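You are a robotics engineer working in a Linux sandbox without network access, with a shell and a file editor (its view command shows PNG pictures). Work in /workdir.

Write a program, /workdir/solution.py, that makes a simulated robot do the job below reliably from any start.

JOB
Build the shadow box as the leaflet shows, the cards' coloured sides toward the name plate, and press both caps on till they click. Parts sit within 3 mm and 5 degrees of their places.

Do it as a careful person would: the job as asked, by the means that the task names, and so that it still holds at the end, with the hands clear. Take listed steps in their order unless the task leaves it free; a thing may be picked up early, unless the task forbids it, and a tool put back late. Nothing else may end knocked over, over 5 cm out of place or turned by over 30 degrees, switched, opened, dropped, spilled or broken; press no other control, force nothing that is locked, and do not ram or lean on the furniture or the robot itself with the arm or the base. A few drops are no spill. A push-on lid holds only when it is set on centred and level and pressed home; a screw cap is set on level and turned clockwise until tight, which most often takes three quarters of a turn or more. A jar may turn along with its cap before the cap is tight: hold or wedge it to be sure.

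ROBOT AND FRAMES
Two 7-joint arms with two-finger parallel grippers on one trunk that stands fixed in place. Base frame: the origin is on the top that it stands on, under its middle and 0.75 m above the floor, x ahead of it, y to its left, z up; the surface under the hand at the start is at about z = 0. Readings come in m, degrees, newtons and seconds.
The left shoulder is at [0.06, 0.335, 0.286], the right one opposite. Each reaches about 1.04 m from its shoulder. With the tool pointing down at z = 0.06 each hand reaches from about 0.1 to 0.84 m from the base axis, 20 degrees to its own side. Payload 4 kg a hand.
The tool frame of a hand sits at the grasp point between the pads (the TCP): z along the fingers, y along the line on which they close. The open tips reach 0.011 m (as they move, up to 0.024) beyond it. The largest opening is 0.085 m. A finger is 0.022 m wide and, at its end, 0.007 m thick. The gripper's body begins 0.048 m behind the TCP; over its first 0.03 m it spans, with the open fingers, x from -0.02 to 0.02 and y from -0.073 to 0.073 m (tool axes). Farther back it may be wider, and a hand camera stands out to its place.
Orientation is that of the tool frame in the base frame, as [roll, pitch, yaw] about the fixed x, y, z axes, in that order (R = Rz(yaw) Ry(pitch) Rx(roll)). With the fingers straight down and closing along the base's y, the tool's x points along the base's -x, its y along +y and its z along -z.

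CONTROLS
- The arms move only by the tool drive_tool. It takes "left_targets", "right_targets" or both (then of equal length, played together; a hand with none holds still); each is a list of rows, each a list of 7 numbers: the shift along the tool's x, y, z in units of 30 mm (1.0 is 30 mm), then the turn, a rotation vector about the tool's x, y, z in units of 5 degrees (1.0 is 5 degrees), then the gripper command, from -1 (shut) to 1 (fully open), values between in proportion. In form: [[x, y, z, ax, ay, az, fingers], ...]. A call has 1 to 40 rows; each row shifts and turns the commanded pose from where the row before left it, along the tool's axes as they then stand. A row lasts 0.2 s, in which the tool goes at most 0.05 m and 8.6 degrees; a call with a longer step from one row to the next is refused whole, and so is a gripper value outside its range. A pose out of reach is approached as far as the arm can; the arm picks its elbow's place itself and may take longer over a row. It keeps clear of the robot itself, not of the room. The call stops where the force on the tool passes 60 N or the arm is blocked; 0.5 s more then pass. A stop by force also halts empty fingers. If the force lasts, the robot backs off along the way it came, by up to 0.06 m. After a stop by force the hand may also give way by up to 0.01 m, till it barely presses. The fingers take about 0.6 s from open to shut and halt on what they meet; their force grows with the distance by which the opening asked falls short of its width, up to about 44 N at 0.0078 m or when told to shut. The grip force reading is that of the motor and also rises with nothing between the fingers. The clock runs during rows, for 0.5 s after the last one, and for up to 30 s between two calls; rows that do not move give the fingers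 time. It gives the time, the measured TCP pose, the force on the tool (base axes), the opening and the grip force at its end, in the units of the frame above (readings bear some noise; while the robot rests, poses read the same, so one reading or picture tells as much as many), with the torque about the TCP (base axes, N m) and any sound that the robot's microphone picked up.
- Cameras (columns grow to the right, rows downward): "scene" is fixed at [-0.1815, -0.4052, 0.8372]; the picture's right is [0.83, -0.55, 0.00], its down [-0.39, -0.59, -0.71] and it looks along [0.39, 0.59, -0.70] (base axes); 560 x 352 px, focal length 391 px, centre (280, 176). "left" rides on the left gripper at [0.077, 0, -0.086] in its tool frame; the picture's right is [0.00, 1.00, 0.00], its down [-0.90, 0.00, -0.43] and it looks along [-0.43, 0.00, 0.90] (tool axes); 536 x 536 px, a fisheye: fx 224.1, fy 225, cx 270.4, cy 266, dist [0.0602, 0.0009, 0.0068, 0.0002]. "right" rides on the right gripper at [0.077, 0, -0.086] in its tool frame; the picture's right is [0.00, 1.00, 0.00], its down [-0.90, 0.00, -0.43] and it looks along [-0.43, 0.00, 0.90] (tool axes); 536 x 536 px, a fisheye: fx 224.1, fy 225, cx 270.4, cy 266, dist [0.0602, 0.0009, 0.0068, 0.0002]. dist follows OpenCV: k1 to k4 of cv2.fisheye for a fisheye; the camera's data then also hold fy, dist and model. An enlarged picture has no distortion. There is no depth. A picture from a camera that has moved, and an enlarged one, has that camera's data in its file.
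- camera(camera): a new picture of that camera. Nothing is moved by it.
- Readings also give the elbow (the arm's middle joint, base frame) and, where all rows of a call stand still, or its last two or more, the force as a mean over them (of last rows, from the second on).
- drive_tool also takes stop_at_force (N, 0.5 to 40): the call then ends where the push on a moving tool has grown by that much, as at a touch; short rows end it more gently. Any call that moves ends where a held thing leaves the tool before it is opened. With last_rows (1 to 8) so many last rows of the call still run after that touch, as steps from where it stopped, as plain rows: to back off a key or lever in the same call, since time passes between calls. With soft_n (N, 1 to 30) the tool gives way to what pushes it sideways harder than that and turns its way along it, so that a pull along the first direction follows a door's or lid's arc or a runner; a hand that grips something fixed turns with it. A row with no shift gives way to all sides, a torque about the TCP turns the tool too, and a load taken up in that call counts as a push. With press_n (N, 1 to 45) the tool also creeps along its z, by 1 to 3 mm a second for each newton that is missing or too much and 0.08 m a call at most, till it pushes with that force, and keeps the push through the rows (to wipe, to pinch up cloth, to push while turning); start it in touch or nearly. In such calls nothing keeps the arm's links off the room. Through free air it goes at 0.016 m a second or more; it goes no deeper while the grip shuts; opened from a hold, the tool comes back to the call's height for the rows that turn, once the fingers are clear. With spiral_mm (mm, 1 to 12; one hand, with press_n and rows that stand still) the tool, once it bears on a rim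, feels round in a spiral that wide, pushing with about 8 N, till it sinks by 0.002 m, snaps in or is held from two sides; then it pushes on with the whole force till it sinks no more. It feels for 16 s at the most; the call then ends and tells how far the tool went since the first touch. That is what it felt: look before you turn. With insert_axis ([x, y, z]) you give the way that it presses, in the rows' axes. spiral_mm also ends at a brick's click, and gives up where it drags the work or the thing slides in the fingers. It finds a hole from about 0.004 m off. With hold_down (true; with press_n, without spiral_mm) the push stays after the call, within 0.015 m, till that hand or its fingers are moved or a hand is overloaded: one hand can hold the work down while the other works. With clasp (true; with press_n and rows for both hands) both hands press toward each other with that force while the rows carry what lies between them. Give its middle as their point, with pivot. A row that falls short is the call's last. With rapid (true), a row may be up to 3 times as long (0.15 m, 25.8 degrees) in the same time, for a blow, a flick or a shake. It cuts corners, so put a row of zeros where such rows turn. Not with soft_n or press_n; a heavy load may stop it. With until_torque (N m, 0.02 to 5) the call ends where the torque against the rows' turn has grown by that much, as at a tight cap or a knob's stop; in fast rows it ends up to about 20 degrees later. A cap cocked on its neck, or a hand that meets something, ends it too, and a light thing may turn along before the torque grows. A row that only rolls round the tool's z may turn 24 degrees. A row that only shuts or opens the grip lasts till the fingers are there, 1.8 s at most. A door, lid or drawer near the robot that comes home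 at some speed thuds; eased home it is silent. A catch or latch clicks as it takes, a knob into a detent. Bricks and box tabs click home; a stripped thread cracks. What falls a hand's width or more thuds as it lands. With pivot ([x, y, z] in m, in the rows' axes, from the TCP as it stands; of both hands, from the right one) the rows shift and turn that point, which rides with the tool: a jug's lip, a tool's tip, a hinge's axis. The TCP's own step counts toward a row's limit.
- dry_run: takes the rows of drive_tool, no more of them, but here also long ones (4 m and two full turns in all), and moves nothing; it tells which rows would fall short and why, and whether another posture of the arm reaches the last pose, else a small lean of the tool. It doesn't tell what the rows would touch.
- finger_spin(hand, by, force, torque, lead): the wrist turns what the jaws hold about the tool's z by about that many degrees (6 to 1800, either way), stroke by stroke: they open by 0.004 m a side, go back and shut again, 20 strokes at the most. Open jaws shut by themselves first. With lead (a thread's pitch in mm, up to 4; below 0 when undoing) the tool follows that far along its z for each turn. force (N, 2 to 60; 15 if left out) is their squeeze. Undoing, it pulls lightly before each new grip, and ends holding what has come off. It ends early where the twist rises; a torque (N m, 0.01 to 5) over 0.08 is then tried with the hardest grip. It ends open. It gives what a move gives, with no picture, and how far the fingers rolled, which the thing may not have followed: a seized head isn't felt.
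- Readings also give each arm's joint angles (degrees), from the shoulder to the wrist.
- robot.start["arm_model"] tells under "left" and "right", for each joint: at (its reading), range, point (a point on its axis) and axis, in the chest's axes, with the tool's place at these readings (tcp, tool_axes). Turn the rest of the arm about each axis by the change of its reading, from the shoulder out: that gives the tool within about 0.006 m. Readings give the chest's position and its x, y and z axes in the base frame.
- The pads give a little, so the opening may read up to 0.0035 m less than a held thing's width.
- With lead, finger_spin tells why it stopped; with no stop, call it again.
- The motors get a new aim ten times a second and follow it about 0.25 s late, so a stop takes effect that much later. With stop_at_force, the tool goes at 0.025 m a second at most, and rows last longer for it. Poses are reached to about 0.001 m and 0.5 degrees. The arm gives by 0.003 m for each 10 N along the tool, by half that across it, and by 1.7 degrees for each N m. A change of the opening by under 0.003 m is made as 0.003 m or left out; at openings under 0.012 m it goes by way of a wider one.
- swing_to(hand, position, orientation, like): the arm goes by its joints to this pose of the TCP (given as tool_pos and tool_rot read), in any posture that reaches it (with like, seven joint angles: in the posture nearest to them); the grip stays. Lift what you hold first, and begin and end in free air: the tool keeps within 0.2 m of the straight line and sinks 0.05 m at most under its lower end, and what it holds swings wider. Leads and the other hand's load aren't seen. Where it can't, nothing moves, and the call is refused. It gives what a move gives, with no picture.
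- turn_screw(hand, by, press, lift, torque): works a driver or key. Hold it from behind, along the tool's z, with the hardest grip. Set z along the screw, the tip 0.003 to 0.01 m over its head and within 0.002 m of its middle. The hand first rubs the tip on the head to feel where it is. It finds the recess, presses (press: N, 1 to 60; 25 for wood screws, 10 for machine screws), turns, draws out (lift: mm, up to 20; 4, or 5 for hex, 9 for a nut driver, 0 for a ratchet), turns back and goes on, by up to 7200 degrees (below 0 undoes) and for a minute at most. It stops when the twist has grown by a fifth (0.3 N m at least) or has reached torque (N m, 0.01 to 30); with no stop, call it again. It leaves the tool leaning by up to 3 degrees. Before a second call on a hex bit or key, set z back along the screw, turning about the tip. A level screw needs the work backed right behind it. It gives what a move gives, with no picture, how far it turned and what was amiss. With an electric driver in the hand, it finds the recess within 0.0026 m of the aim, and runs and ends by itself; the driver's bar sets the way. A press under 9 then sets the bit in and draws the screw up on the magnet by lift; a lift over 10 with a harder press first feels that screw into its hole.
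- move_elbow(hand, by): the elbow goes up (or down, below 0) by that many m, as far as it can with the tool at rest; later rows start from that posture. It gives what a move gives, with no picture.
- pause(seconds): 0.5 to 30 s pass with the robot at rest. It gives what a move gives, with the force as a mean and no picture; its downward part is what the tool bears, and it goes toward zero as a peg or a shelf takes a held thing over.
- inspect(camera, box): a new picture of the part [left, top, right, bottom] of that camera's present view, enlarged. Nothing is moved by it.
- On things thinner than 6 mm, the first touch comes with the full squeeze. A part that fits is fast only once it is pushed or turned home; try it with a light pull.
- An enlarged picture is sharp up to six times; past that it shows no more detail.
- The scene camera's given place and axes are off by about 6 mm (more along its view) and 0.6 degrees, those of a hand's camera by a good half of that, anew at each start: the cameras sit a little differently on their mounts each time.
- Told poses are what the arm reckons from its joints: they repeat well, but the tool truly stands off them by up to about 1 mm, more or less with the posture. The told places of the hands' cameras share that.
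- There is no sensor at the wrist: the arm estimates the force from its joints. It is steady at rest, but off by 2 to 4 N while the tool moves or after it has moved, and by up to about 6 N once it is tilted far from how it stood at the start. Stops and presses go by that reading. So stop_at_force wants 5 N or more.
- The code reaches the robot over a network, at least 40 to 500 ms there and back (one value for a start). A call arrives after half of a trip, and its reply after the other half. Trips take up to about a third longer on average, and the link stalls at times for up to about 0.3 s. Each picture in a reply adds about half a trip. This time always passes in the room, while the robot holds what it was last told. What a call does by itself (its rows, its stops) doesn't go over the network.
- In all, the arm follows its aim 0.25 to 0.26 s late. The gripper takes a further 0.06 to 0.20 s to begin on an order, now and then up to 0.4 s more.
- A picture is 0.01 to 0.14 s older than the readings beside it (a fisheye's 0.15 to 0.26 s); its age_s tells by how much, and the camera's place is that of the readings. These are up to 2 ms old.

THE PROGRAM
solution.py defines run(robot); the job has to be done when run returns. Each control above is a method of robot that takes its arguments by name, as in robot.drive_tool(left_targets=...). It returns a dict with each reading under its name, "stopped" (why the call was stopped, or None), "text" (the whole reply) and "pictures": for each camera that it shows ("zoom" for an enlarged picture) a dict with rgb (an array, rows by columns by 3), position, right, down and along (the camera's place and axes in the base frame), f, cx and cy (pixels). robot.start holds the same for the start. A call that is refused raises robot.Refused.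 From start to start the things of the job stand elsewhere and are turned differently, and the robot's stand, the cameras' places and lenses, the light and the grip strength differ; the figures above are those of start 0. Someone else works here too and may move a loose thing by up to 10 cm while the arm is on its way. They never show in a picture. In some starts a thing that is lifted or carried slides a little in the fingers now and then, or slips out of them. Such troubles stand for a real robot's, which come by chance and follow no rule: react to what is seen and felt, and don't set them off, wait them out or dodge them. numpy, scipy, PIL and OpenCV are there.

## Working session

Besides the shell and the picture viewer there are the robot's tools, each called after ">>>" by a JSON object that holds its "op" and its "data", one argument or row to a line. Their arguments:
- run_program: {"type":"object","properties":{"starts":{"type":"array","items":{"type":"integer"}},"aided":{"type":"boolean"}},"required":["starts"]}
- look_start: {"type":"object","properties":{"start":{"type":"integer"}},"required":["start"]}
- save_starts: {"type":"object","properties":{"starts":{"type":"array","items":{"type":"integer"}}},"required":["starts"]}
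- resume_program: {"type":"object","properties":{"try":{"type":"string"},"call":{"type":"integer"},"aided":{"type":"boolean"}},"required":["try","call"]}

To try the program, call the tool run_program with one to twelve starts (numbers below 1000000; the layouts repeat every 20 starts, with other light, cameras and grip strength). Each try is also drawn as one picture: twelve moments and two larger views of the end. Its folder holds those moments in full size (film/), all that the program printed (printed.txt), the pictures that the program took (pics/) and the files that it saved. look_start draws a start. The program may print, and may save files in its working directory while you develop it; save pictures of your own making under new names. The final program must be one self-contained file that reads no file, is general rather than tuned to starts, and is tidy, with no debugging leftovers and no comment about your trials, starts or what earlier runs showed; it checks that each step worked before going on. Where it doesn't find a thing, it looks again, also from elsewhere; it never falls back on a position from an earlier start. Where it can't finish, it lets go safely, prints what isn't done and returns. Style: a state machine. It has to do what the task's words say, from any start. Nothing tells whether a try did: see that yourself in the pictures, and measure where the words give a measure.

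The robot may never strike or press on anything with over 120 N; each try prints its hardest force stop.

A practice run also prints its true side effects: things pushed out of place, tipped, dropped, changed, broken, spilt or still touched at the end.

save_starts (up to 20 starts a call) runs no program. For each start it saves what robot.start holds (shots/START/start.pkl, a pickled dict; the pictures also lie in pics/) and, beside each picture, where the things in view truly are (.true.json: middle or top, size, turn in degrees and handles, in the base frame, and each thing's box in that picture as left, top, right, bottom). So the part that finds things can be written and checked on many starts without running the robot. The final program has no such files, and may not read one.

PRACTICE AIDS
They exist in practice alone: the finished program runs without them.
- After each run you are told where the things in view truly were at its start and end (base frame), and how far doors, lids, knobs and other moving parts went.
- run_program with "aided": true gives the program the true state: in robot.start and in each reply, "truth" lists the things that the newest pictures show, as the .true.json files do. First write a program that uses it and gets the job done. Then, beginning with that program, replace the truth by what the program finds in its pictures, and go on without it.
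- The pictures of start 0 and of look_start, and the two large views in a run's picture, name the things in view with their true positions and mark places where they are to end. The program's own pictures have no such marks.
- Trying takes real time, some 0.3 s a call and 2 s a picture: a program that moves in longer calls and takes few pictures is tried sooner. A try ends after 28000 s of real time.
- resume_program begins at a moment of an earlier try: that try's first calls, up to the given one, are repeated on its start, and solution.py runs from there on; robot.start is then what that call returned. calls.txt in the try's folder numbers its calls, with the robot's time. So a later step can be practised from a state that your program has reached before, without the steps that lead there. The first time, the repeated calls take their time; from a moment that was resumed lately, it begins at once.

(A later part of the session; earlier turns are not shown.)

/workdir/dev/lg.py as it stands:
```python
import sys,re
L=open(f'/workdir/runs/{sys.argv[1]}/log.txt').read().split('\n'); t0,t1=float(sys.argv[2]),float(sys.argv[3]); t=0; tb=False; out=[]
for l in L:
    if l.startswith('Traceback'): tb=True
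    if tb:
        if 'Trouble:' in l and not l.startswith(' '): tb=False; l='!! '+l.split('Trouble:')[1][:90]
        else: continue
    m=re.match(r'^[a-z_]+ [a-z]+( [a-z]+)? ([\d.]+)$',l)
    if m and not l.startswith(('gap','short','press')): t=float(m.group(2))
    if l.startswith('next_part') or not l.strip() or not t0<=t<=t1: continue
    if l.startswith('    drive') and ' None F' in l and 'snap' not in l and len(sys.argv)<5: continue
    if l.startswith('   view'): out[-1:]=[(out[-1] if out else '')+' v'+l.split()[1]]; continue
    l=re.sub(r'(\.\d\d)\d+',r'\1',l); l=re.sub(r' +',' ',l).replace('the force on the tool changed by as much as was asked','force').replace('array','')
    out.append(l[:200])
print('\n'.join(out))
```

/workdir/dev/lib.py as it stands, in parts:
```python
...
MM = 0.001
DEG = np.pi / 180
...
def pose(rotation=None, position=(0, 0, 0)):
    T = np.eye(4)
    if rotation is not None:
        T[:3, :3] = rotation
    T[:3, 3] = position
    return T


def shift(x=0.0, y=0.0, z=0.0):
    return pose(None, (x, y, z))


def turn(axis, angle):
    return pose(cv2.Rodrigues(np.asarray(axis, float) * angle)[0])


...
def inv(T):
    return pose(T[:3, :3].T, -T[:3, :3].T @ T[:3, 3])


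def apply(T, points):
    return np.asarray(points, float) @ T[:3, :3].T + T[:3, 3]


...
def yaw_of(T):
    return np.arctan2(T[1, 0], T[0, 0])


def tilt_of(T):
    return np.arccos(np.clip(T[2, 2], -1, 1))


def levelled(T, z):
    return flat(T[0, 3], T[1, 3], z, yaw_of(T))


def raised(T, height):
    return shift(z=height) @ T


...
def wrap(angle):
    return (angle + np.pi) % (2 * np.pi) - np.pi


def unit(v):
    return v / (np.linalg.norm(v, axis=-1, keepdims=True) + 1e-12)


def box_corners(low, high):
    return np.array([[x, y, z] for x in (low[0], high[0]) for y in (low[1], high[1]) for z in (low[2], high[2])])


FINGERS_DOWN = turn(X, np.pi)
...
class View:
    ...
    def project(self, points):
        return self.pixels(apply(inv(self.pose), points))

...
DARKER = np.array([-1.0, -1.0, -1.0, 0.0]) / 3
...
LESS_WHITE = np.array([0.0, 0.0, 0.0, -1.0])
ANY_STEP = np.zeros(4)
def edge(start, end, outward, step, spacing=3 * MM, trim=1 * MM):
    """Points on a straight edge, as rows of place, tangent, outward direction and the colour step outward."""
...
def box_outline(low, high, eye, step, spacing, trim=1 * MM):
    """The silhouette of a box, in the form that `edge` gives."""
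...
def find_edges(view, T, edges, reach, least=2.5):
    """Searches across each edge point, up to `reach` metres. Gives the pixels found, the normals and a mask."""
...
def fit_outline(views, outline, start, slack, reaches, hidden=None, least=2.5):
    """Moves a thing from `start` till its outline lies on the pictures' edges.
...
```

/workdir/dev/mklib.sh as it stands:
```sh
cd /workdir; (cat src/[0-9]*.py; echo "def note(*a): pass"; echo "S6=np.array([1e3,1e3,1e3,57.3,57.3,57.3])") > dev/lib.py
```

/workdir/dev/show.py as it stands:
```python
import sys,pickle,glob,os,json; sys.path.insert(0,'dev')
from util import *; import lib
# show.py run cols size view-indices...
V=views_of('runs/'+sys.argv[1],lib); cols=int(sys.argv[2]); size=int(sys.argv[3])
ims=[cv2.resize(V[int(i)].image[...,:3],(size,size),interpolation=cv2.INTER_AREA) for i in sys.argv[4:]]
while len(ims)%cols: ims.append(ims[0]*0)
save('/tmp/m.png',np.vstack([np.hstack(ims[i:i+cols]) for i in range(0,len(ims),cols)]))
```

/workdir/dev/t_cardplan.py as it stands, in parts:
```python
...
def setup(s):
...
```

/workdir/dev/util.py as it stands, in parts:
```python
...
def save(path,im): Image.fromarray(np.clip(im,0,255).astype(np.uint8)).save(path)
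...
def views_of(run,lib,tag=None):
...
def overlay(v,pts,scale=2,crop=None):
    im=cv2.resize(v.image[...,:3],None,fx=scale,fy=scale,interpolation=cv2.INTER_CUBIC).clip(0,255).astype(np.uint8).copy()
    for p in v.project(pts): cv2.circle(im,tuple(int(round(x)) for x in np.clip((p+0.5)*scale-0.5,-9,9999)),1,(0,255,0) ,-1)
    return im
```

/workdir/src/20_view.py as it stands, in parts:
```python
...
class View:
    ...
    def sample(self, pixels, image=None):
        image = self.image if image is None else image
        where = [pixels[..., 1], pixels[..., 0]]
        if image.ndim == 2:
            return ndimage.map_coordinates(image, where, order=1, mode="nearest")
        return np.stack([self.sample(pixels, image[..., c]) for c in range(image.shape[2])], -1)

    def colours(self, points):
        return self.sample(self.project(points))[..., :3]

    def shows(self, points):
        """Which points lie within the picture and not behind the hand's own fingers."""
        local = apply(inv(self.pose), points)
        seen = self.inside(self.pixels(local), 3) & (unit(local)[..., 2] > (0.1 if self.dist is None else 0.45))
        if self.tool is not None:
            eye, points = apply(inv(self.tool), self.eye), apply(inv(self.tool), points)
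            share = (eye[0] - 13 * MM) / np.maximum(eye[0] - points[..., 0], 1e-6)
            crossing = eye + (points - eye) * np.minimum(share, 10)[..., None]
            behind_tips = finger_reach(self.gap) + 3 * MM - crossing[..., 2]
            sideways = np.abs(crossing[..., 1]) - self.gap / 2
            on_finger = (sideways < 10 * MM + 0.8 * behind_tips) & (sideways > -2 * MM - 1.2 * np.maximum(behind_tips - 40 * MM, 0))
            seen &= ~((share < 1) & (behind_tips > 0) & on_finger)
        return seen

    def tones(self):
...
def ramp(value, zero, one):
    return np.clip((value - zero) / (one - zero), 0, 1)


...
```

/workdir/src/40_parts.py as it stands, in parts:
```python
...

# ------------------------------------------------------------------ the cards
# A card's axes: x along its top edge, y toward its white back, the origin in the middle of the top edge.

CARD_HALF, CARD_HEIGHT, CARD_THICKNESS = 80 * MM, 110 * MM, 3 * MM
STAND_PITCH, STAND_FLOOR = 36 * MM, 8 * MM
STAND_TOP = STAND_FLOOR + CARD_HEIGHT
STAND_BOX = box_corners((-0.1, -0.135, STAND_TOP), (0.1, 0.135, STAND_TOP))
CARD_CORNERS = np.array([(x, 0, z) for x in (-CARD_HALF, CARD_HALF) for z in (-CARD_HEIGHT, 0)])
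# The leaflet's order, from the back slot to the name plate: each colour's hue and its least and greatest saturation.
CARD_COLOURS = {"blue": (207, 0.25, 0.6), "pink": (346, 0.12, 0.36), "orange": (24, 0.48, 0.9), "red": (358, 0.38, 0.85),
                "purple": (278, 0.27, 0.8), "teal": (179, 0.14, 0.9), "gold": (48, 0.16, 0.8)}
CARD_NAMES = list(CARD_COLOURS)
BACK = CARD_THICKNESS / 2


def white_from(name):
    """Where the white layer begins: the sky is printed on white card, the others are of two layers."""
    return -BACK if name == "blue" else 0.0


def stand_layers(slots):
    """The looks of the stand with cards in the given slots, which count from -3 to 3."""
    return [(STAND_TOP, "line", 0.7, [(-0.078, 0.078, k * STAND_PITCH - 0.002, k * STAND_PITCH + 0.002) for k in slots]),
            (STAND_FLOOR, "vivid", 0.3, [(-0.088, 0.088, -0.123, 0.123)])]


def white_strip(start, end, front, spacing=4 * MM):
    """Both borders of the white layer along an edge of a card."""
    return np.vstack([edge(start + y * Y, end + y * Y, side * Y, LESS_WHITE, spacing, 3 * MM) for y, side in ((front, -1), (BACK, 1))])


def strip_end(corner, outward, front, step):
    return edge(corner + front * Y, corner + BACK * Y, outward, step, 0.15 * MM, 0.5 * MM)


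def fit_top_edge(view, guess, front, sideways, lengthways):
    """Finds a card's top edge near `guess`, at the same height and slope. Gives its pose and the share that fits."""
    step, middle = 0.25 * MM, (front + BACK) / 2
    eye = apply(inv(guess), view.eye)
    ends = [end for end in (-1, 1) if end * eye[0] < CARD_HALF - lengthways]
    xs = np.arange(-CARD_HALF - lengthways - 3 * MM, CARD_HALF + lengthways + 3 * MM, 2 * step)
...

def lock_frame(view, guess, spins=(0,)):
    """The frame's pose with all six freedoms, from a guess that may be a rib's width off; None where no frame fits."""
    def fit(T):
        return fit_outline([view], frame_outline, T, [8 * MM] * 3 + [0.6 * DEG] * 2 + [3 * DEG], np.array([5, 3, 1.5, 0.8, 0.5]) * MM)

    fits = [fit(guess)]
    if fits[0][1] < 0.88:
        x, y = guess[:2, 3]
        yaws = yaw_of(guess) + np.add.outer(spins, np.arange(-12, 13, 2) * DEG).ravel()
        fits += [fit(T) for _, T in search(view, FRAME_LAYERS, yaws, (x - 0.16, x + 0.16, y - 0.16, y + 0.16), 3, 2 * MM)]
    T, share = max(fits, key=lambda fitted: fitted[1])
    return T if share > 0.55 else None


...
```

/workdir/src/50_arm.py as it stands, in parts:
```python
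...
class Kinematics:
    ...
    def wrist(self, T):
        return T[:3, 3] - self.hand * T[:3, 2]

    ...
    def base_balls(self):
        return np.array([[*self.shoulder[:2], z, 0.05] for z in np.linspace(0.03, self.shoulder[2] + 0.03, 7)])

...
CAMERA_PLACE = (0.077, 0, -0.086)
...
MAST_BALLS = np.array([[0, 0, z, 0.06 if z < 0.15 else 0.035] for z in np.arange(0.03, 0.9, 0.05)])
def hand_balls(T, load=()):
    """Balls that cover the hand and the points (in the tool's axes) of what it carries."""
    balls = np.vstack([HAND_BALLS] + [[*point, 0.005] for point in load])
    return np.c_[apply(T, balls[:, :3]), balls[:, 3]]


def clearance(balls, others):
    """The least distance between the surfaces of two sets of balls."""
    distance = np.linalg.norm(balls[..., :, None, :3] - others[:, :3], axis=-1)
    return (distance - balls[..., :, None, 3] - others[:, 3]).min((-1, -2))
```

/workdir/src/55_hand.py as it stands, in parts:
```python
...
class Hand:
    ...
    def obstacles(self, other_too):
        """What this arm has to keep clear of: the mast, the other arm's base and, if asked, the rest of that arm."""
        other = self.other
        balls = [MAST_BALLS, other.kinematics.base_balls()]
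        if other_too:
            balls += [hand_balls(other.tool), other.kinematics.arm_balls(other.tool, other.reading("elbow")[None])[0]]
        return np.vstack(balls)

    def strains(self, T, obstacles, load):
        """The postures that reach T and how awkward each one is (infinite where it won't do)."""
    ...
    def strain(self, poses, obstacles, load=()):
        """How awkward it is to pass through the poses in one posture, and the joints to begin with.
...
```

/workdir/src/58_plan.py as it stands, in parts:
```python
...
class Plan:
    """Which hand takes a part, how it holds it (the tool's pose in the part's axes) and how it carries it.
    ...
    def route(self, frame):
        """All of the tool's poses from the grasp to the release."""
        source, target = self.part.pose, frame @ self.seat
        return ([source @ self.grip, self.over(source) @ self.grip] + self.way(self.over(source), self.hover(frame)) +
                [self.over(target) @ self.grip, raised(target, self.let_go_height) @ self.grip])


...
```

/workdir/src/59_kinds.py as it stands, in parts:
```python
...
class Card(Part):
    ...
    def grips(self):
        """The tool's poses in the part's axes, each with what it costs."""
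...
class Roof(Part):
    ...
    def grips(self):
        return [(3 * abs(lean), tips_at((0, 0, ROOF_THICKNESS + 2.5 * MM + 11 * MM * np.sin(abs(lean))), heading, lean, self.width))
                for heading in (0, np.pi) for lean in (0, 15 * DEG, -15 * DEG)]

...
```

View /tmp/m.png

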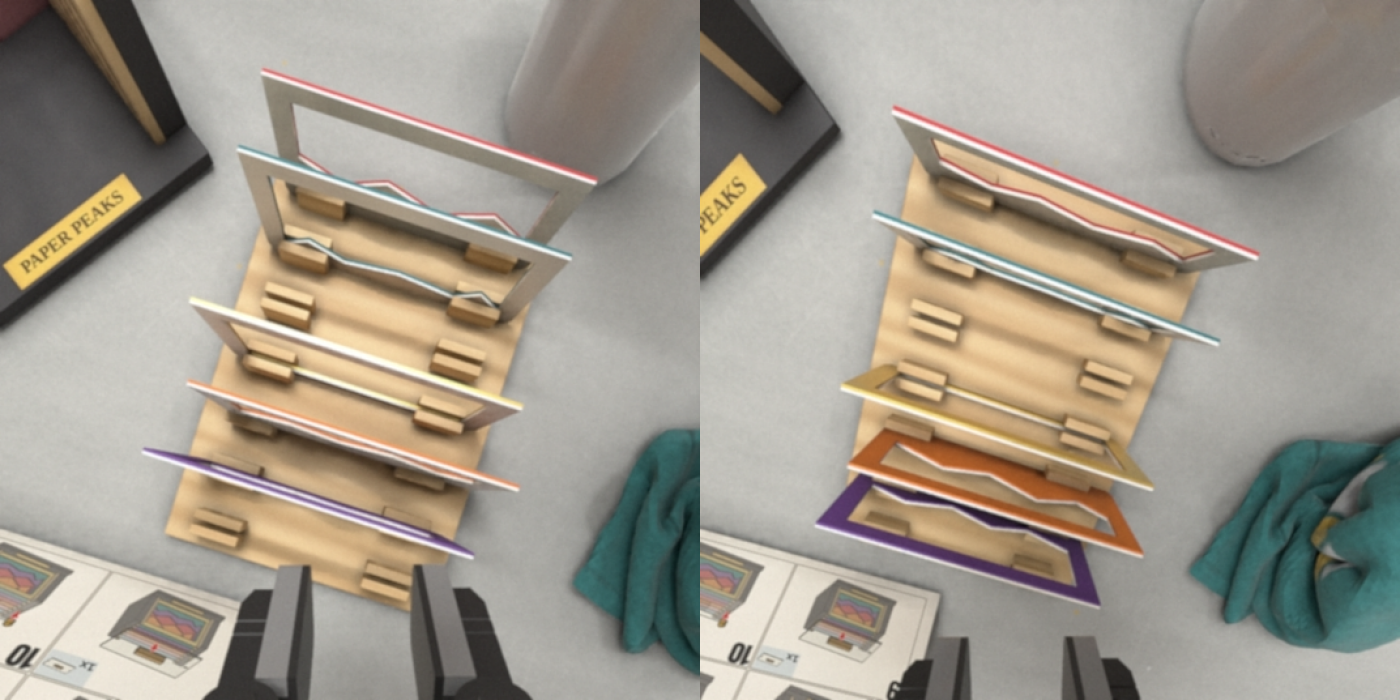

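```bash
cd /workdir && cat > /tmp/t3.py <<'EOF'
import sys; sys.path.insert(0,'dev')
from t_cardplan import *
np.set_printoptions(precision=2)
for s,col in ((38,'red'),(73,'teal'),(75,'red'),(83,'red'),(115,'red'),(132,'red'),(133,'red'),(127,'blue'),(127,'red')):
  job,frame=setup(s); c=[c for c in job.cards if c.colour==col][0]; print(s,col,c.pose[:2,3]*1e3,yaw_of(c.pose)/DEG,frame[:2,3]*1e3,yaw_of(frame)/DEG); n=0
  for h in job.hands:
    ob=h.obstacles(False)
    for cost,grip in c.grips():
        a=h.strain([c.pose@grip],ob)[0]
        if not np.isfinite(a): continue
        b=[h.strain([raised(frame@c.seats[0],z)@grip],ob)[0] for z in (0,.03,.045,.06,.09,.146)]
        T=frame@c.seats[0]@grip; hb=hand_balls(T); n+=1
        if n<5 or np.isfinite(b[3]): print('   ',h.side,'eye %4.0f lean %2.0f'%(apply(grip,CAMERA_PLACE)[0]*1e3,tilt_of(grip@FINGERS_DOWN)/DEG),'src %.2f'%a,np.array(b),'mast %.0f base %.0f'%(clearance(hb,MAST_BALLS)*1e3,clearance(hb,job.hands[0].kinematics.base_balls())*1e3), 'wrist %.0f'%(np.linalg.norm(h.kinematics.wrist(T)-h.kinematics.shoulder)*1e3))
EOF
python /tmp/t3.py | cut -c1-150
```

```text
38 red [170.23 428.24] -88.20814723965482 [184.34 138.15] -35.18142083206569
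    left eye -115 lean 10 src 0.48 [ inf  inf 0.5  0.28 0.03 0.  ] mast 108 base 51 wrist 221
    left eye -132 lean 10 src 0.27 [ inf  inf 0.89 0.58 0.2  0.08] mast 106 base 38 wrist 211
    left eye  -97 lean 19 src 0.37 [ inf  inf  inf 0.63 0.18 0.  ] mast 110 base 54 wrist 201
    left eye -115 lean 19 src 0.16 [ inf  inf  inf  inf 0.36 0.01] mast 106 base 40 wrist 191
    right eye   97 lean 19 src 1.12 [0. 0. 0. 0. 0. 0.] mast 124 base 153 wrist 481
73 teal [203.88 289.03] -97.19263938279741 [193.41  43.84] -2.523965899970999
    left eye  132 lean 19 src 0.52 [0. 0. 0. 0. 0. 0.] mast 149 base 263 wrist 445
    left eye  150 lean 19 src 0.29 [0. 0. 0. 0. 0. 0.] mast 166 base 273 wrist 457
    left eye  115 lean 27 src 0.57 [0. 0. 0. 0. 0. 0.] mast 127 base 255 wrist 450
    left eye  132 lean 27 src 0.28 [0. 0. 0. 0. 0. 0.] mast 144 base 265 wrist 461
    left eye  150 lean 27 src 0.11 [0. 0. 0. 0. 0. 0.] mast 162 base 275 wrist 473
    left eye  165 lean 27 src 0.03 [0. 0. 0. 0. 0. 0.] mast 177 base 285 wrist 484
    right eye  -97 lean  0 src 0.47 [0.29 0.24 0.28 0.3  0.26 0.28] mast 36 base 225 wrist 389
    right eye   97 lean  0 src 1.07 [0. 0. 0. 0. 0. 0.] mast 131 base 243 wrist 401
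    right eye  115 lean  0 src 0.85 [0. 0. 0. 0. 0. 0.] mast 149 base 253 wrist 407
    right eye  132 lean  0 src 0.68 [0. 0. 0. 0. 0. 0.] mast 165 base 262 wrist 414
    right eye  -97 lean 10 src 0.83 [0.33 0.3  0.33 0.31 0.33 0.33] mast 34 base 225 wrist 379
    right eye   97 lean 10 src 0.83 [0. 0. 0. 0. 0. 0.] mast 121 base 243 wrist 414
    right eye  115 lean 10 src 0.63 [0. 0. 0. 0. 0. 0.] mast 139 base 252 wrist 422
    right eye  132 lean 10 src 0.47 [0. 0. 0. 0. 0. 0.] mast 156 base 262 wrist 430
    right eye   97 lean 19 src 0.58 [0. 0. 0. 0. 0. 0.] mast 114 base 244 wrist 427
    right eye  115 lean 19 src 0.41 [0. 0. 0. 0. 0. 0.] mast 132 base 253 wrist 436
    right eye  132 lean 19 src 0.30 [0. 0. 0. 0. 0. 0.] mast 149 base 263 wrist 445
    right eye  150 lean 19 src 0.27 [0. 0. 0. 0. 0. 0.] mast 166 base 273 wrist 456
    right eye   97 lean 27 src 0.51 [0. 0. 0. 0. 0. 0.] mast 109 base 245 wrist 439
    right eye  115 lean 27 src 0.37 [0. 0. 0. 0. 0. 0.] mast 127 base 255 wrist 449
    right eye  132 lean 27 src 0.23 [0. 0. 0. 0. 0. 0.] mast 144 base 265 wrist 459
    right eye  150 lean 27 src 0.15 [0. 0. 0. 0. 0. 0.] mast 162 base 275 wrist 470
    right eye  165 lean 27 src 0.10 [0. 0. 0. 0. 0. 0.] mast 177 base 285 wrist 480
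75 red [168.7  363.14] -89.45163841537253 [241.22  98.37] -51.5069996961271
    left eye -150 lean 19 src 0.63 [ inf  inf  inf 0.68 0.28 0.24] mast 133 base 56 wrist 202
    left eye -132 lean 27 src 0.83 [ inf  inf  inf  inf 0.64 0.13] mast 131 base 63 wrist 178
    left eye -150 lean 27 src 0.31 [ inf  inf  inf  inf  inf 0.16] mast 131 base 46 wrist 166
    left eye -165 lean 27 src 0.10 [ inf  inf  inf  inf  inf 0.22] mast 132 base 31 wrist 156
83 red [167.64 351.52] -92.65707555133437 [188.88 111.89] -81.45608918479097
    left eye -150 lean 19 src 0.85 [ inf  inf  inf  inf 0.39 0.02] mast 147 base 38 wrist 190
    left eye -132 lean 27 src 1.13 [ inf  inf  inf  inf 0.8  0.01] mast 135 base 44 wrist 170
    left eye -150 lean 27 src 0.49 [ inf  inf  inf  inf  inf 0.05] mast 147 base 32 wrist 164
    left eye -165 lean 27 src 0.17 [ inf  inf  inf  inf  inf 0.18] mast 157 base 24 wrist 160
115 red [168.76 295.73] -104.48076973602338 [198.12 -11.85] -179.0365592983826
    left eye  150 lean 27 src 1.00 [inf inf inf inf inf inf] mast -29 base 230 wrist 369
    left eye -165 lean 27 src 0.88 [0. 0. 0. 0. 0. 0.] mast 184 base 297 wrist 493
    left eye  165 lean 27 src 0.51 [inf inf inf inf inf inf] mast -40 base 228 wrist 371
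    right eye  150 lean 19 src 0.53 [inf inf inf inf inf inf] mast -22 base 230 wrist 346
132 red [163.99 333.16] -94.47018171259833 [199.91  20.88] -64.92744558621229
    left eye -150 lean 27 src 1.10 [ inf  inf  inf  inf 0.35 0.1 ] mast 75 base 91 wrist 199
    left eye -165 lean 27 src 0.55 [ inf  inf  inf  inf 0.5  0.11] mast 77 base 76 wrist 187
    right eye  165 lean 27 src 0.85 [0. 0. 0. 0. 0. 0.] mast 136 base 334 wrist 308
133 red [166.51 431.41] -83.89572973190215 [185.03 144.95] -39.73263652520979
    left eye -115 lean 10 src 0.52 [ inf  inf 0.77 0.49 0.18 0.09] mast 115 base 40 wrist 215
    left eye -132 lean 10 src 0.30 [ inf  inf  inf 0.99 0.54 0.32] mast 115 base 26 wrist 205
    left eye  -97 lean 19 src 0.42 [ inf  inf  inf  inf 0.29 0.  ] mast 116 base 44 wrist 194
    left eye -115 lean 19 src 0.19 [ inf  inf  inf  inf 0.65 0.12] mast 114 base 29 wrist 183
    right eye   97 lean 19 src 0.87 [0. 0. 0. 0. 0. 0.] mast 125 base 152 wrist 480
127 blue [379.29 278.43] -93.0150851151002 [177.41  41.72] 175.63940553943513
    left eye  -97 lean  0 src 0.00 [0. 0. 0. 0. 0. 0.] mast 113 base 255 wrist 404
    left eye   97 lean  0 src 0.00 [inf inf inf inf inf inf] mast 17 base 238 wrist 390
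    left eye -115 lean  0 src 0.00 [0. 0. 0. 0. 0. 0.] mast 131 base 264 wrist 411
    left eye  115 lean  0 src 0.00 [inf inf inf inf inf inf] mast -1 base 232 wrist 385
    left eye -132 lean  0 src 0.00 [0. 0. 0. 0. 0. 0.] mast 148 base 273 wrist 419
    left eye  -97 lean 10 src 0.00 [0. 0. 0. 0. 0. 0.] mast 103 base 255 wrist 419
    left eye -115 lean 10 src 0.00 [0. 0. 0. 0. 0. 0.] mast 121 base 264 wrist 428
    left eye -132 lean 10 src 0.00 [0. 0. 0. 0. 0. 0.] mast 138 base 273 wrist 437
    left eye  -97 lean 19 src 0.00 [0. 0. 0. 0. 0. 0.] mast 96 base 256 wrist 434
    left eye -115 lean 19 src 0.00 [0. 0. 0. 0. 0. 0.] mast 114 base 265 wrist 444
    left eye -132 lean 19 src 0.00 [0. 0. 0. 0. 0. 0.] mast 131 base 273 wrist 454
    left eye -150 lean 19 src 0.00 [0. 0. 0. 0. 0. 0.] mast 149 base 284 wrist 465
    left eye  -97 lean 27 src 0.00 [0. 0. 0. 0. 0. 0.] mast 91 base 257 wrist 447
    left eye -115 lean 27 src 0.00 [0. 0. 0. 0. 0. 0.] mast 109 base 266 wrist 458
    left eye -132 lean 27 src 0.00 [0. 0. 0. 0. 0. 0.] mast 126 base 275 wrist 469
    left eye -150 lean 27 src 0.00 [0. 0. 0. 0. 0. 0.] mast 144 base 285 wrist 481
    left eye -165 lean 27 src 0.00 [0. 0. 0. 0. 0. 0.] mast 159 base 294 wrist 491
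127 red [163.59 289.79] -93.0150851151002 [177.41  41.72] 175.63940553943513
    left eye  150 lean 19 src 0.62 [inf inf inf inf inf inf] mast -13 base 168 wrist 312
    left eye  132 lean 27 src 0.82 [inf inf inf inf inf inf] mast -10 base 172 wrist 306
    left eye  150 lean 27 src 0.30 [inf inf inf inf inf inf] mast -17 base 167 wrist 308
    left eye  165 lean 27 src 0.09 [inf inf inf inf inf inf] mast -20 base 164 wrist 310
```

```bash
cd /workdir && cat > /tmp/t3.py <<'EOF'
import sys; sys.path.insert(0,'dev')
from t_cardplan import *
np.set_printoptions(precision=1)
for s,col in ((38,'red'),(73,'teal'),(115,'red'),(132,'red'),(133,'red'),(127,'blue')):
  job,frame=setup(s); c=[c for c in job.cards if c.colour==col][0]; print(s,col); L=[]
  for h in job.hands:
    ob=h.obstacles(False)
    for cost,grip in c.grips():
        a=h.strain([c.pose@grip],ob)[0]+h.strain([frame@c.seats[0]@grip],ob)[0]
        if np.isfinite(a): L.append((a+cost,h,grip))
  for _,h,grip in sorted(L,key=lambda e:e[0])[:1]:
    ob=h.obstacles(False); spin=wrap(yaw_of(frame)-yaw_of(c.pose))
    for sp in (spin,spin-np.copysign(2*np.pi,spin))[:1]:
      pl=Plan(h,c,grip,c.seats[0],0,sp,0.08); R_=pl.route(frame); load=apply(inv(grip),c.corners)
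      print('  ',h.side,'eye %4.0f lean %2.0f'%(apply(grip,CAMERA_PLACE)[0]*1e3,tilt_of(grip@FINGERS_DOWN)/DEG),round(sp/DEG))
      print('     load',np.array([h.strains(T,ob,load)[1].min() for T in R_])); print('     bare',np.array([h.strains(T,ob,())[1].min() for T in R_]), 'wrist',np.array([np.linalg.norm(h.kinematics.wrist(T)-h.kinematics.shoulder)*1e3 for T in R_[:3]]))
EOF
python /tmp/t3.py | cut -c1-150
```

```text
38 red
   right eye   97 lean 19 53
     load [1.1 inf 0.  0.  0.  0.  0. ]
     bare [1.1 inf 0.  0.  0.  0.  0. ] wrist [684.1 729.9 677.5]
73 teal
   right eye   97 lean 27 95
     load [0.5 0.7 0.  0.  0.  inf 0.  0.1]
     bare [0.5 0.7 0.  0.  0.  0.  0.  0. ] wrist [519.5 573.7 548.6]
115 red
   left eye -165 lean 27 -75
     load [0.9 0.3 0.  0.  0.  0.  inf 0.  0. ]
     bare [0.9 0.3 0.  0.  0.  0.  0.  0.  0. ] wrist [251.2 349.8 370.8]
132 red
   right eye  165 lean 27 30
     load [0.9 1.  0.  0.  0.  0.  0. ]
     bare [0.9 1.  0.  0.  0.  0.  0. ] wrist [488.  545.3 503.7]
133 red
   right eye   97 lean 19 44
     load [0.9 inf 0.  0.  0.  0.  0. ]
     bare [0.9 inf 0.  0.  0.  0.  0. ] wrist [688.2 733.8 683. ]
127 blue
   left eye  -97 lean  0 -91
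     load [0.  0.  0.  0.  0.  0.  inf 0.3 0.5]
     bare [0. 0. 0. 0. 0. 0. 0. 0. 0.] wrist [355.9 443.9 453.1]
```

```bash
cd /workdir && python dev/lg.py 015_start12 0 2000 | grep "^pick" ; python dev/show.py 015_start12 3 460 13 23 28 33 27 32
```

```text
pick blue card 105.1 v13
pick pink card 161.8 v18
pick orange card 212.6 v23
pick red card 262.4 v28
pick purple card 337.8 v39
pick teal card 388.1 v44
pick gold card 437.9 v49
pick roof 509.6 v64
pick first cap 576.6 v72
pick second cap 622.1 v77
```

View /tmp/m.png

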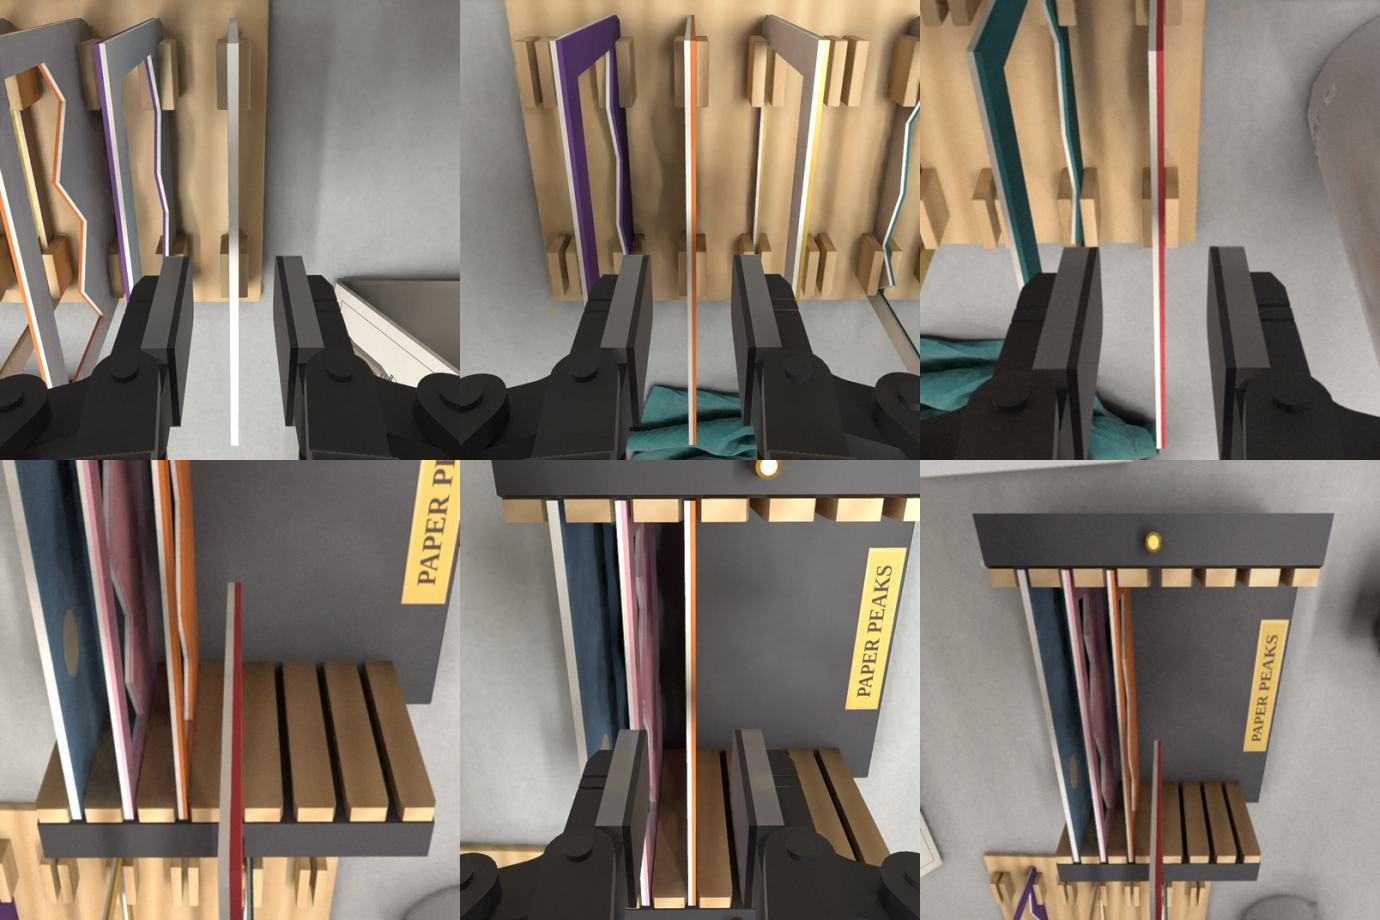

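```bash
cd /workdir && dev/mklib.sh && cat > /tmp/t4.py <<'EOF'
import sys; sys.path.insert(0,'dev')
from util import *; import lib; from lib import *
V=views_of('runs/015_start1',lib)
full=[v for v in V if v.dist is not None]; print([(V.index(v),round(v.gap*1e3)) for v in full])
v=min(full,key=lambda v:v.gap); pts=[]
for cost,g in Card('red').grips()[1::2]:
    p=apply(inv(g),(-0.08,0,0)); pts.append(apply(v.tool,p)); print(np.round(apply(g,CAMERA_PLACE)*1e3),round(tilt_of(g@FINGERS_DOWN)/DEG),np.round(v.project(pts[-1])))
im=overlay(v,np.array(pts),3); save('/tmp/m.png',(im[750:,400:1200]/255.)**0.6*255)
EOF
python /tmp/t4.py
```

```text
[(0, 85), (10, 85), (27, 22), (31, 22)]
[97.  0. 96.] 0 [270. 415.]
[115.   0.  96.] 0 [270. 424.]
[132.   0.  96.] 0 [270. 432.]
[97.  0. 81.] 10 [270. 390.]
[115.   0.  81.] 10 [270. 398.]
[132.   0.  81.] 10 [270. 405.]
[97.  0. 65.] 19 [270. 372.]
[115.   0.  65.] 19 [270. 378.]
[132.   0.  65.] 19 [270. 384.]
[150.   0.  65.] 19 [270. 389.]
[97.  0. 49.] 27 [270. 359.]
[115.   0.  49.] 27 [270. 364.]
[132.   0.  49.] 27 [270. 368.]
[150.   0.  49.] 27 [270. 371.]
[165.   0.  49.] 27 [270. 374.]
```

View /tmp/m.png

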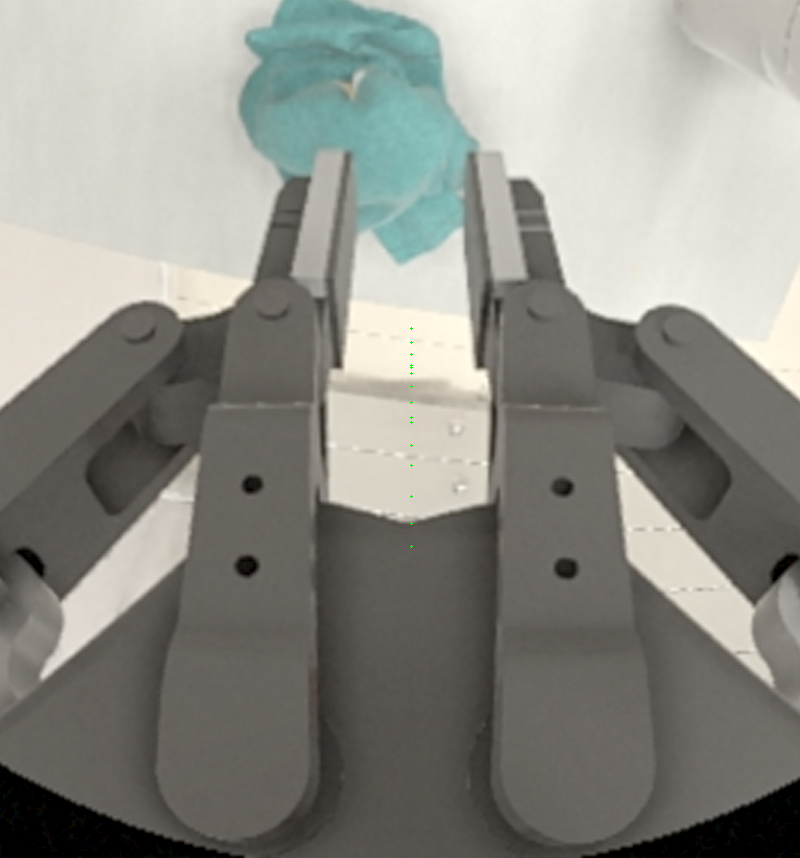

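```bash
cd /workdir && cp -r src /tmp/src_before_corners && python - <<'EOF'
p='src/40_parts.py'; s=open(p).read()
i=s.index('# ------------------------------------------------------------------ the cards'); j=s.index('def lock_frame')
frame_part=s[:i].rstrip('\n')+'\n\n\n'+s[j:]
open(p,'w').write(frame_part)
open('src/42_cards.py','w').write('''

# ------------------------------------------------------------------ the cards
# A card's axes: x along its top edge, y toward its white back, the origin in the middle of the top edge.

CARD_HALF, CARD_HEIGHT, CARD_THICKNESS = 80 * MM, 110 * MM, 3 * MM
BACK = CARD_THICKNESS / 2
CARD_CORNERS = np.array([(x, 0, z) for x in (-CARD_HALF, CARD_HALF) for z in (-CARD_HEIGHT, 0)])
STAND_PITCH, STAND_FLOOR = 36 * MM, 8 * MM
STAND_TOP = STAND_FLOOR + CARD_HEIGHT
STAND_BOX = box_corners((-0.115, -0.14, 0), (0.115, 0.14, 0))
# The leaflet's order, from the back slot to the name plate: each colour's hue and its least and greatest saturation.
CARD_COLOURS = {"blue": (207, 0.25, 0.6), "pink": (346, 0.12, 0.36), "orange": (24, 0.48, 0.9), "red": (358, 0.38, 0.85),
                "purple": (278, 0.27, 0.8), "teal": (179, 0.14, 0.9), "gold": (48, 0.16, 0.8)}
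CARD_NAMES = list(CARD_COLOURS)


def white_from(name):
    """Where the white layer begins: the sky is printed on white card, the others are of two layers."""
    return -BACK if name == "blue" else 0.0


def stand_layers(places):
    """The looks of the stand, with cards at the given distances from its middle."""
    return [(STAND_TOP, "line", 0.7, [(-0.078, 0.078, y - 0.002, y + 0.002) for y in places]),
            (STAND_FLOOR, "vivid", 0.3, [(-0.088, 0.088, -0.123, 0.123)])]


def white_ridge(view, T, xs, ys):
    """How much whiter than its two sides the picture is, on a grid in the x-y plane of T."""
    points = apply(T, np.dstack([*np.meshgrid(xs, ys, indexing="ij"), np.zeros((len(xs), len(ys)))]))
    middle, left, right = (view.sample(view.project(points + side * MM * T[:3, 1]), view.image[..., 3]) for side in (0, -2.2, 2.2))
    return np.clip(middle - np.maximum(left, right), -10, 60) * view.shows(points)


def white_lines(view, T, sideways, slant, count):
    """The plainest white lines in the x-y plane of T that run within `slant` of its x axis, as poses along them."""
    step = 0.25 * MM
    xs, ys, slopes = np.arange(-70, 71, 2) * MM, np.arange(-sideways, sideways, step), np.arange(-slant, slant, 0.2 * DEG)
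    ridge = ndimage.uniform_filter1d(white_ridge(view, T, xs, ys), 5, axis=1)
    shifts = np.round(np.outer(slopes, xs) / step).astype(int)
    strength = np.array([np.mean([np.roll(row, -n) for row, n in zip(ridge, moves)], 0) for moves in shifts])
    lines = []
    for _ in range(count):
        slope, place = np.unravel_index(strength.argmax(), strength.shape)
        lines.append(T @ shift(y=ys[place]) @ turn(Z, slopes[slope]))
        strength[:, np.abs(ys - ys[place]) < 4 * MM] = -np.inf
    return lines


def fit_top_edge(views, line, front, slack, ends=()):
    """The pose of a card whose white layer runs along a line, and the share of that layer's outline that fits."""
    outline = [edge((-CARD_HALF, y, 0), (CARD_HALF, y, 0), side * Y, LESS_WHITE, 4 * MM, 3 * MM) for y, side in ((front, -1), (BACK, 1))]
    outline += [edge((end * CARD_HALF, front, 0), (end * CARD_HALF, BACK, 0), end * X, LESS_WHITE, 0.15 * MM, 0.5 * MM) for end in ends]
    return fit_outline(views, lambda _: np.vstack(outline), line @ shift(y=-(front + BACK) / 2), slack, np.array([1.2, 0.7, 0.5]) * MM)


def colour_miss(colour, hue, least, most):
    """How unlike a hue within a range of saturations a colour is; about 1 for a fair match."""
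    red, green, blue = colour / colour.max()
    tint = complex(red - (green + blue) / 2, 0.866 * (green - blue)) * np.exp(-1j * hue * DEG)
    tint *= np.ptp([red, green, blue]) / max(abs(tint), 1e-6)
    return min(abs(tint - np.clip(tint.real, least, most)) / (0.02 + 0.1 * abs(tint)), 5.0)


def card_miss(view, T, name):
    """How unlike the named card, with its coloured side toward -y, the card at T looks. 0 to 1 is a fair match."""
    def colour(y, z):
        points = apply(T, [(x, y, z) for x in np.linspace(-0.07, 0.07, 40)])
        seen = view.shows(points)
        return np.median(view.colours(points[seen] if seen.any() else points), 0) + 1

    eye, white, grey = apply(inv(T), view.eye), colour(BACK / 2, 0), (207, 0, 0.08)
    layer = colour_miss(colour(-0.55 * BACK, 0) / white, *(CARD_COLOURS[name] if white_from(name) == 0 else grey))
    face = colour(np.copysign(BACK, eye[1]), -6 * MM) / white
    face = colour_miss(face, *CARD_COLOURS[name]) if eye[1] < 0 else min(5.0, max(0.0, np.ptp(face) / face.max() - 0.24) / 0.06)
    weight = ramp(abs(eye[1]) / eye[2], 0.1, 0.25)
    return (layer + weight * face) / (1 + weight)


# Cards on the stand, seen from two sides

def top_edges(views, stand):
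    """The lines in space along which both views show a card's top edge, each as a pose in the middle of the edge."""
    edges, xs = [], np.arange(-135, 135, 0.5) * MM
    for first, second in itertools.product(*(white_lines(view, stand, 0.165, 12 * DEG, 12) for view in views)):
        normal = np.cross(first[:3, 0], first[:3, 3] - views[0].eye)
        rays = apply(second, np.outer((-CARD_HALF, CARD_HALF), X)) - views[1].eye
        ends = views[1].eye + rays * ((views[0].eye - views[1].eye) @ normal / (rays @ normal))[:, None]
        if np.all((ends[:, 2] > STAND_TOP - 0.02) & (ends[:, 2] < STAND_TOP + 0.045)):
            along = unit(ends[1] - ends[0])
            across = unit(np.cross(Z, along))
            line = pose(np.column_stack([along, across, np.cross(along, across)]), ends.mean(0))
            ridge = np.mean([white_ridge(view, line, xs, np.linspace(-0.4, 0.4, 3) * MM).mean(1) for view in views], 0)
            usual = np.percentile(ridge, 60)
            fit = ndimage.uniform_filter1d(np.minimum(ridge, usual) - usual / 2, np.sum(np.abs(xs) < CARD_HALF), mode="constant")
            edges.append(line @ shift(x=xs[fit.argmax()]))
    return edges


def leaning(views, T):
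    """The pose of a card that doesn't stand in its slot, turned about its top edge till its ends show where they should."""
    ends = np.vstack([edge((x, 0, -0.005), (x, 0, -0.075), unit(x * X), ANY_STEP) for x in (-CARD_HALF, CARD_HALF)])

    def evidence(angle):
        return np.mean([find_edges(view, T @ turn(X, angle), ends, 1.2 * MM, 5)[2] for view in views]) + 0.15 * (angle == 0)

    return T @ turn(X, max(np.arange(-30, 31) * DEG, key=evidence))


def read_card(views, line):
    """For a top edge: how unlike each of the leaflet's cards its card is, and the card's pose if it is that one."""
    misses, poses = np.full(len(CARD_NAMES), np.inf), [None] * len(CARD_NAMES)
    for front in (0.0, -BACK):
        T, share = fit_top_edge(views, line, front, [2 * MM, MM, 2 * MM, 0, DEG, DEG], (-1, 1))
        in_slot = np.abs(apply(T, CARD_CORNERS[1::2])[:, 2] - STAND_TOP).max() < 4 * MM
        T = T if in_slot else leaning(views, T)
        for facing in (T, T @ shift(y=front + BACK) @ turn(Z, np.pi)):
            for index, name in enumerate(CARD_NAMES):
                miss = np.mean([card_miss(view, facing, name) for view in views]) + 6 * ramp(share, 0.6, 0.1)
                if white_from(name) == front and miss < misses[index]:
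                    misses[index], poses[index] = miss, levelled(facing, STAND_TOP) if in_slot else facing
    return misses, poses


# A card seen edge-on from beyond one end, as the hand that takes it sees it

def sight_angles(eye, points):
    return np.arctan2(points[..., 0] - eye[0], eye[2] - points[..., 2])


def corner_marks(view, T, corner):
    """The sight angles near a corner's at which the look of the card's edge changes sharply, each with what it is worth."""
    eye = apply(inv(T), view.eye)
    distance, expected = np.linalg.norm(corner - eye), sight_angles(eye, corner)
    angles = expected + np.arange(-0.03, 0.03, 0.5 * distance / view.focal[0]) / distance
    places = eye * [1, 0, 1] + distance * np.column_stack([np.sin(angles), 0 * angles, -np.cos(angles)])

    def steps(y):
        look = np.log(view.colours(apply(T, places[:, None] + np.linspace(y - 0.45, y + 0.45, 7)[:, None] * MM * Y)).mean(1) + 30)
        sharp, soft = (ndimage.gaussian_filter1d(look, width, axis=0, order=1) for width in (2.5, 9))
        return np.linalg.norm(sharp - soft, axis=1)

    strength = np.hypot(steps(-0.7), steps(0.7))
    peaks = (strength == ndimage.maximum_filter1d(strength, 25)) & view.shows(apply(T, places))
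    noise = np.percentile(strength, 35) + 1e-4
    if corner[2] < 0 or corner[0] * eye[0] < 0:
        # Where the card ends, a step that runs on to both sides belongs to what lies behind it.
        strength = strength - 1.4 * ndimage.maximum_filter1d(np.minimum(steps(-3.2), steps(3.2)), 9)
    worth = np.log(np.clip(strength / noise, 1, 25))
    rank = np.where(peaks, worth - np.abs(angles - expected) * distance / 0.015, -np.inf)
    return [(angles[i], worth[i]) for i in np.argsort(-rank)[:4] if peaks[i] and worth[i] > 1]


def fit_corners(views, guess, corners, slack, pivot=0 * X):
    """Moves a card within its plane till its corners, each in its own view, lie on marks.

    slack is the expected slide along its x and z and the expected swing about the pivot.
    Gives the pose and which of the corners were found.
    """
    eye = apply(inv(guess), views[0].eye)
    scale, order = np.linalg.norm(corners - eye, axis=1) / (0.2 * MM), np.sign(eye[0])

    def moved(v):
        return shift(*pivot + (v[0] * slack[0], 0, v[1] * slack[1])) @ turn(Y, v[2] * slack[2]) @ shift(*-pivot)

    fits = []
    for marks in itertools.product(*(corner_marks(view, guess, corner) + [(np.nan, 0.8)] for view, corner in zip(views, corners))):
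        angles, worth = np.transpose(marks)
        found = np.isfinite(angles)
        if np.all(order * np.diff(angles[found]) < -0.3 * DEG):
            fit = least_squares(lambda v: np.r_[v, ((sight_angles(eye, apply(moved(v), corners)) - angles) * scale)[found]], np.zeros(3))
            fits.append((fit.cost - worth.sum(), guess @ moved(fit.x), found))
    return min(fits, key=lambda fit: fit[0])[1:]


def card_outline(eye, front):
    """A card's silhouette and the line between its layers."""
    half, corner = BACK + 0.05 * MM, np.copysign(CARD_HALF, eye[0]) * X
    edges = [box_outline((-CARD_HALF, -half, -CARD_HEIGHT), (CARD_HALF, half, 0), eye, ANY_STEP, 2 * MM)]
    edges[0][edges[0][:, 1] > 0, 9:] = DARKER
    if front == 0:
        edges += [edge(corner, -corner, -Y, LESS_WHITE, 2 * MM), edge(corner, corner - CARD_HEIGHT * Z, -Y, LESS_WHITE, 3 * MM)]
    return np.vstack(edges)


def pinched(held):
    """The pose in the tool's axes that a card takes when the fingers shut on it."""
    normal = np.sign(held[1, 1]) * Y
    along = unit(held[:3, 0] * [1, 0, 1])
    return pose(np.column_stack([along, normal, np.cross(along, normal)]), held[:3, 3] * [1, 0, 1])
''')
p='src/20_view.py'; s=open(p).read()
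old=s[s.index("            sideways = np.abs(crossing[..., 1]) - self.gap / 2"):s.index("        return seen\n")]
new='''            sideways = np.abs(crossing[..., 1])
            beside = sideways > self.gap / 2 + 10 * MM + 0.8 * behind_tips
            between = 1.3 * sideways < self.gap / 2 + 0.15 * np.maximum(behind_tips - 40 * MM, 0)
            seen &= (share > 1) | (behind_tips < 0) | beside | (between & (behind_tips < 74 * MM))
'''
s=s.replace(old,new.replace('between =','through =').replace('(between &','(through &'))
open(p,'w').write(s)
EOF
grep -n "slot_pose\|CARD_HEIGHT" src/40_parts.py; sed -n 50,66p src/20_view.py
```

```text
46:def slot_pose(index):
48:    return shift(y=(3 - index) * SLOT_PITCH, z=FLOOR + CARD_HEIGHT)

    def inside(self, pixels, margin=1):
        return np.all((pixels >= margin) & (pixels <= self.size - 1 - margin), axis=-1)

    def sample(self, pixels, image=None):
        image = self.image if image is None else image
        where = [pixels[..., 1], pixels[..., 0]]
        if image.ndim == 2:
            return ndimage.map_coordinates(image, where, order=1, mode="nearest")
        return np.stack([self.sample(pixels, image[..., c]) for c in range(image.shape[2])], -1)

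    def colours(self, points):
        return self.sample(self.project(points))[..., :3]

    def shows(self, points):
        """Which points lie within the picture and not behind the hand's own fingers."""
        local = apply(inv(self.pose), points)
```

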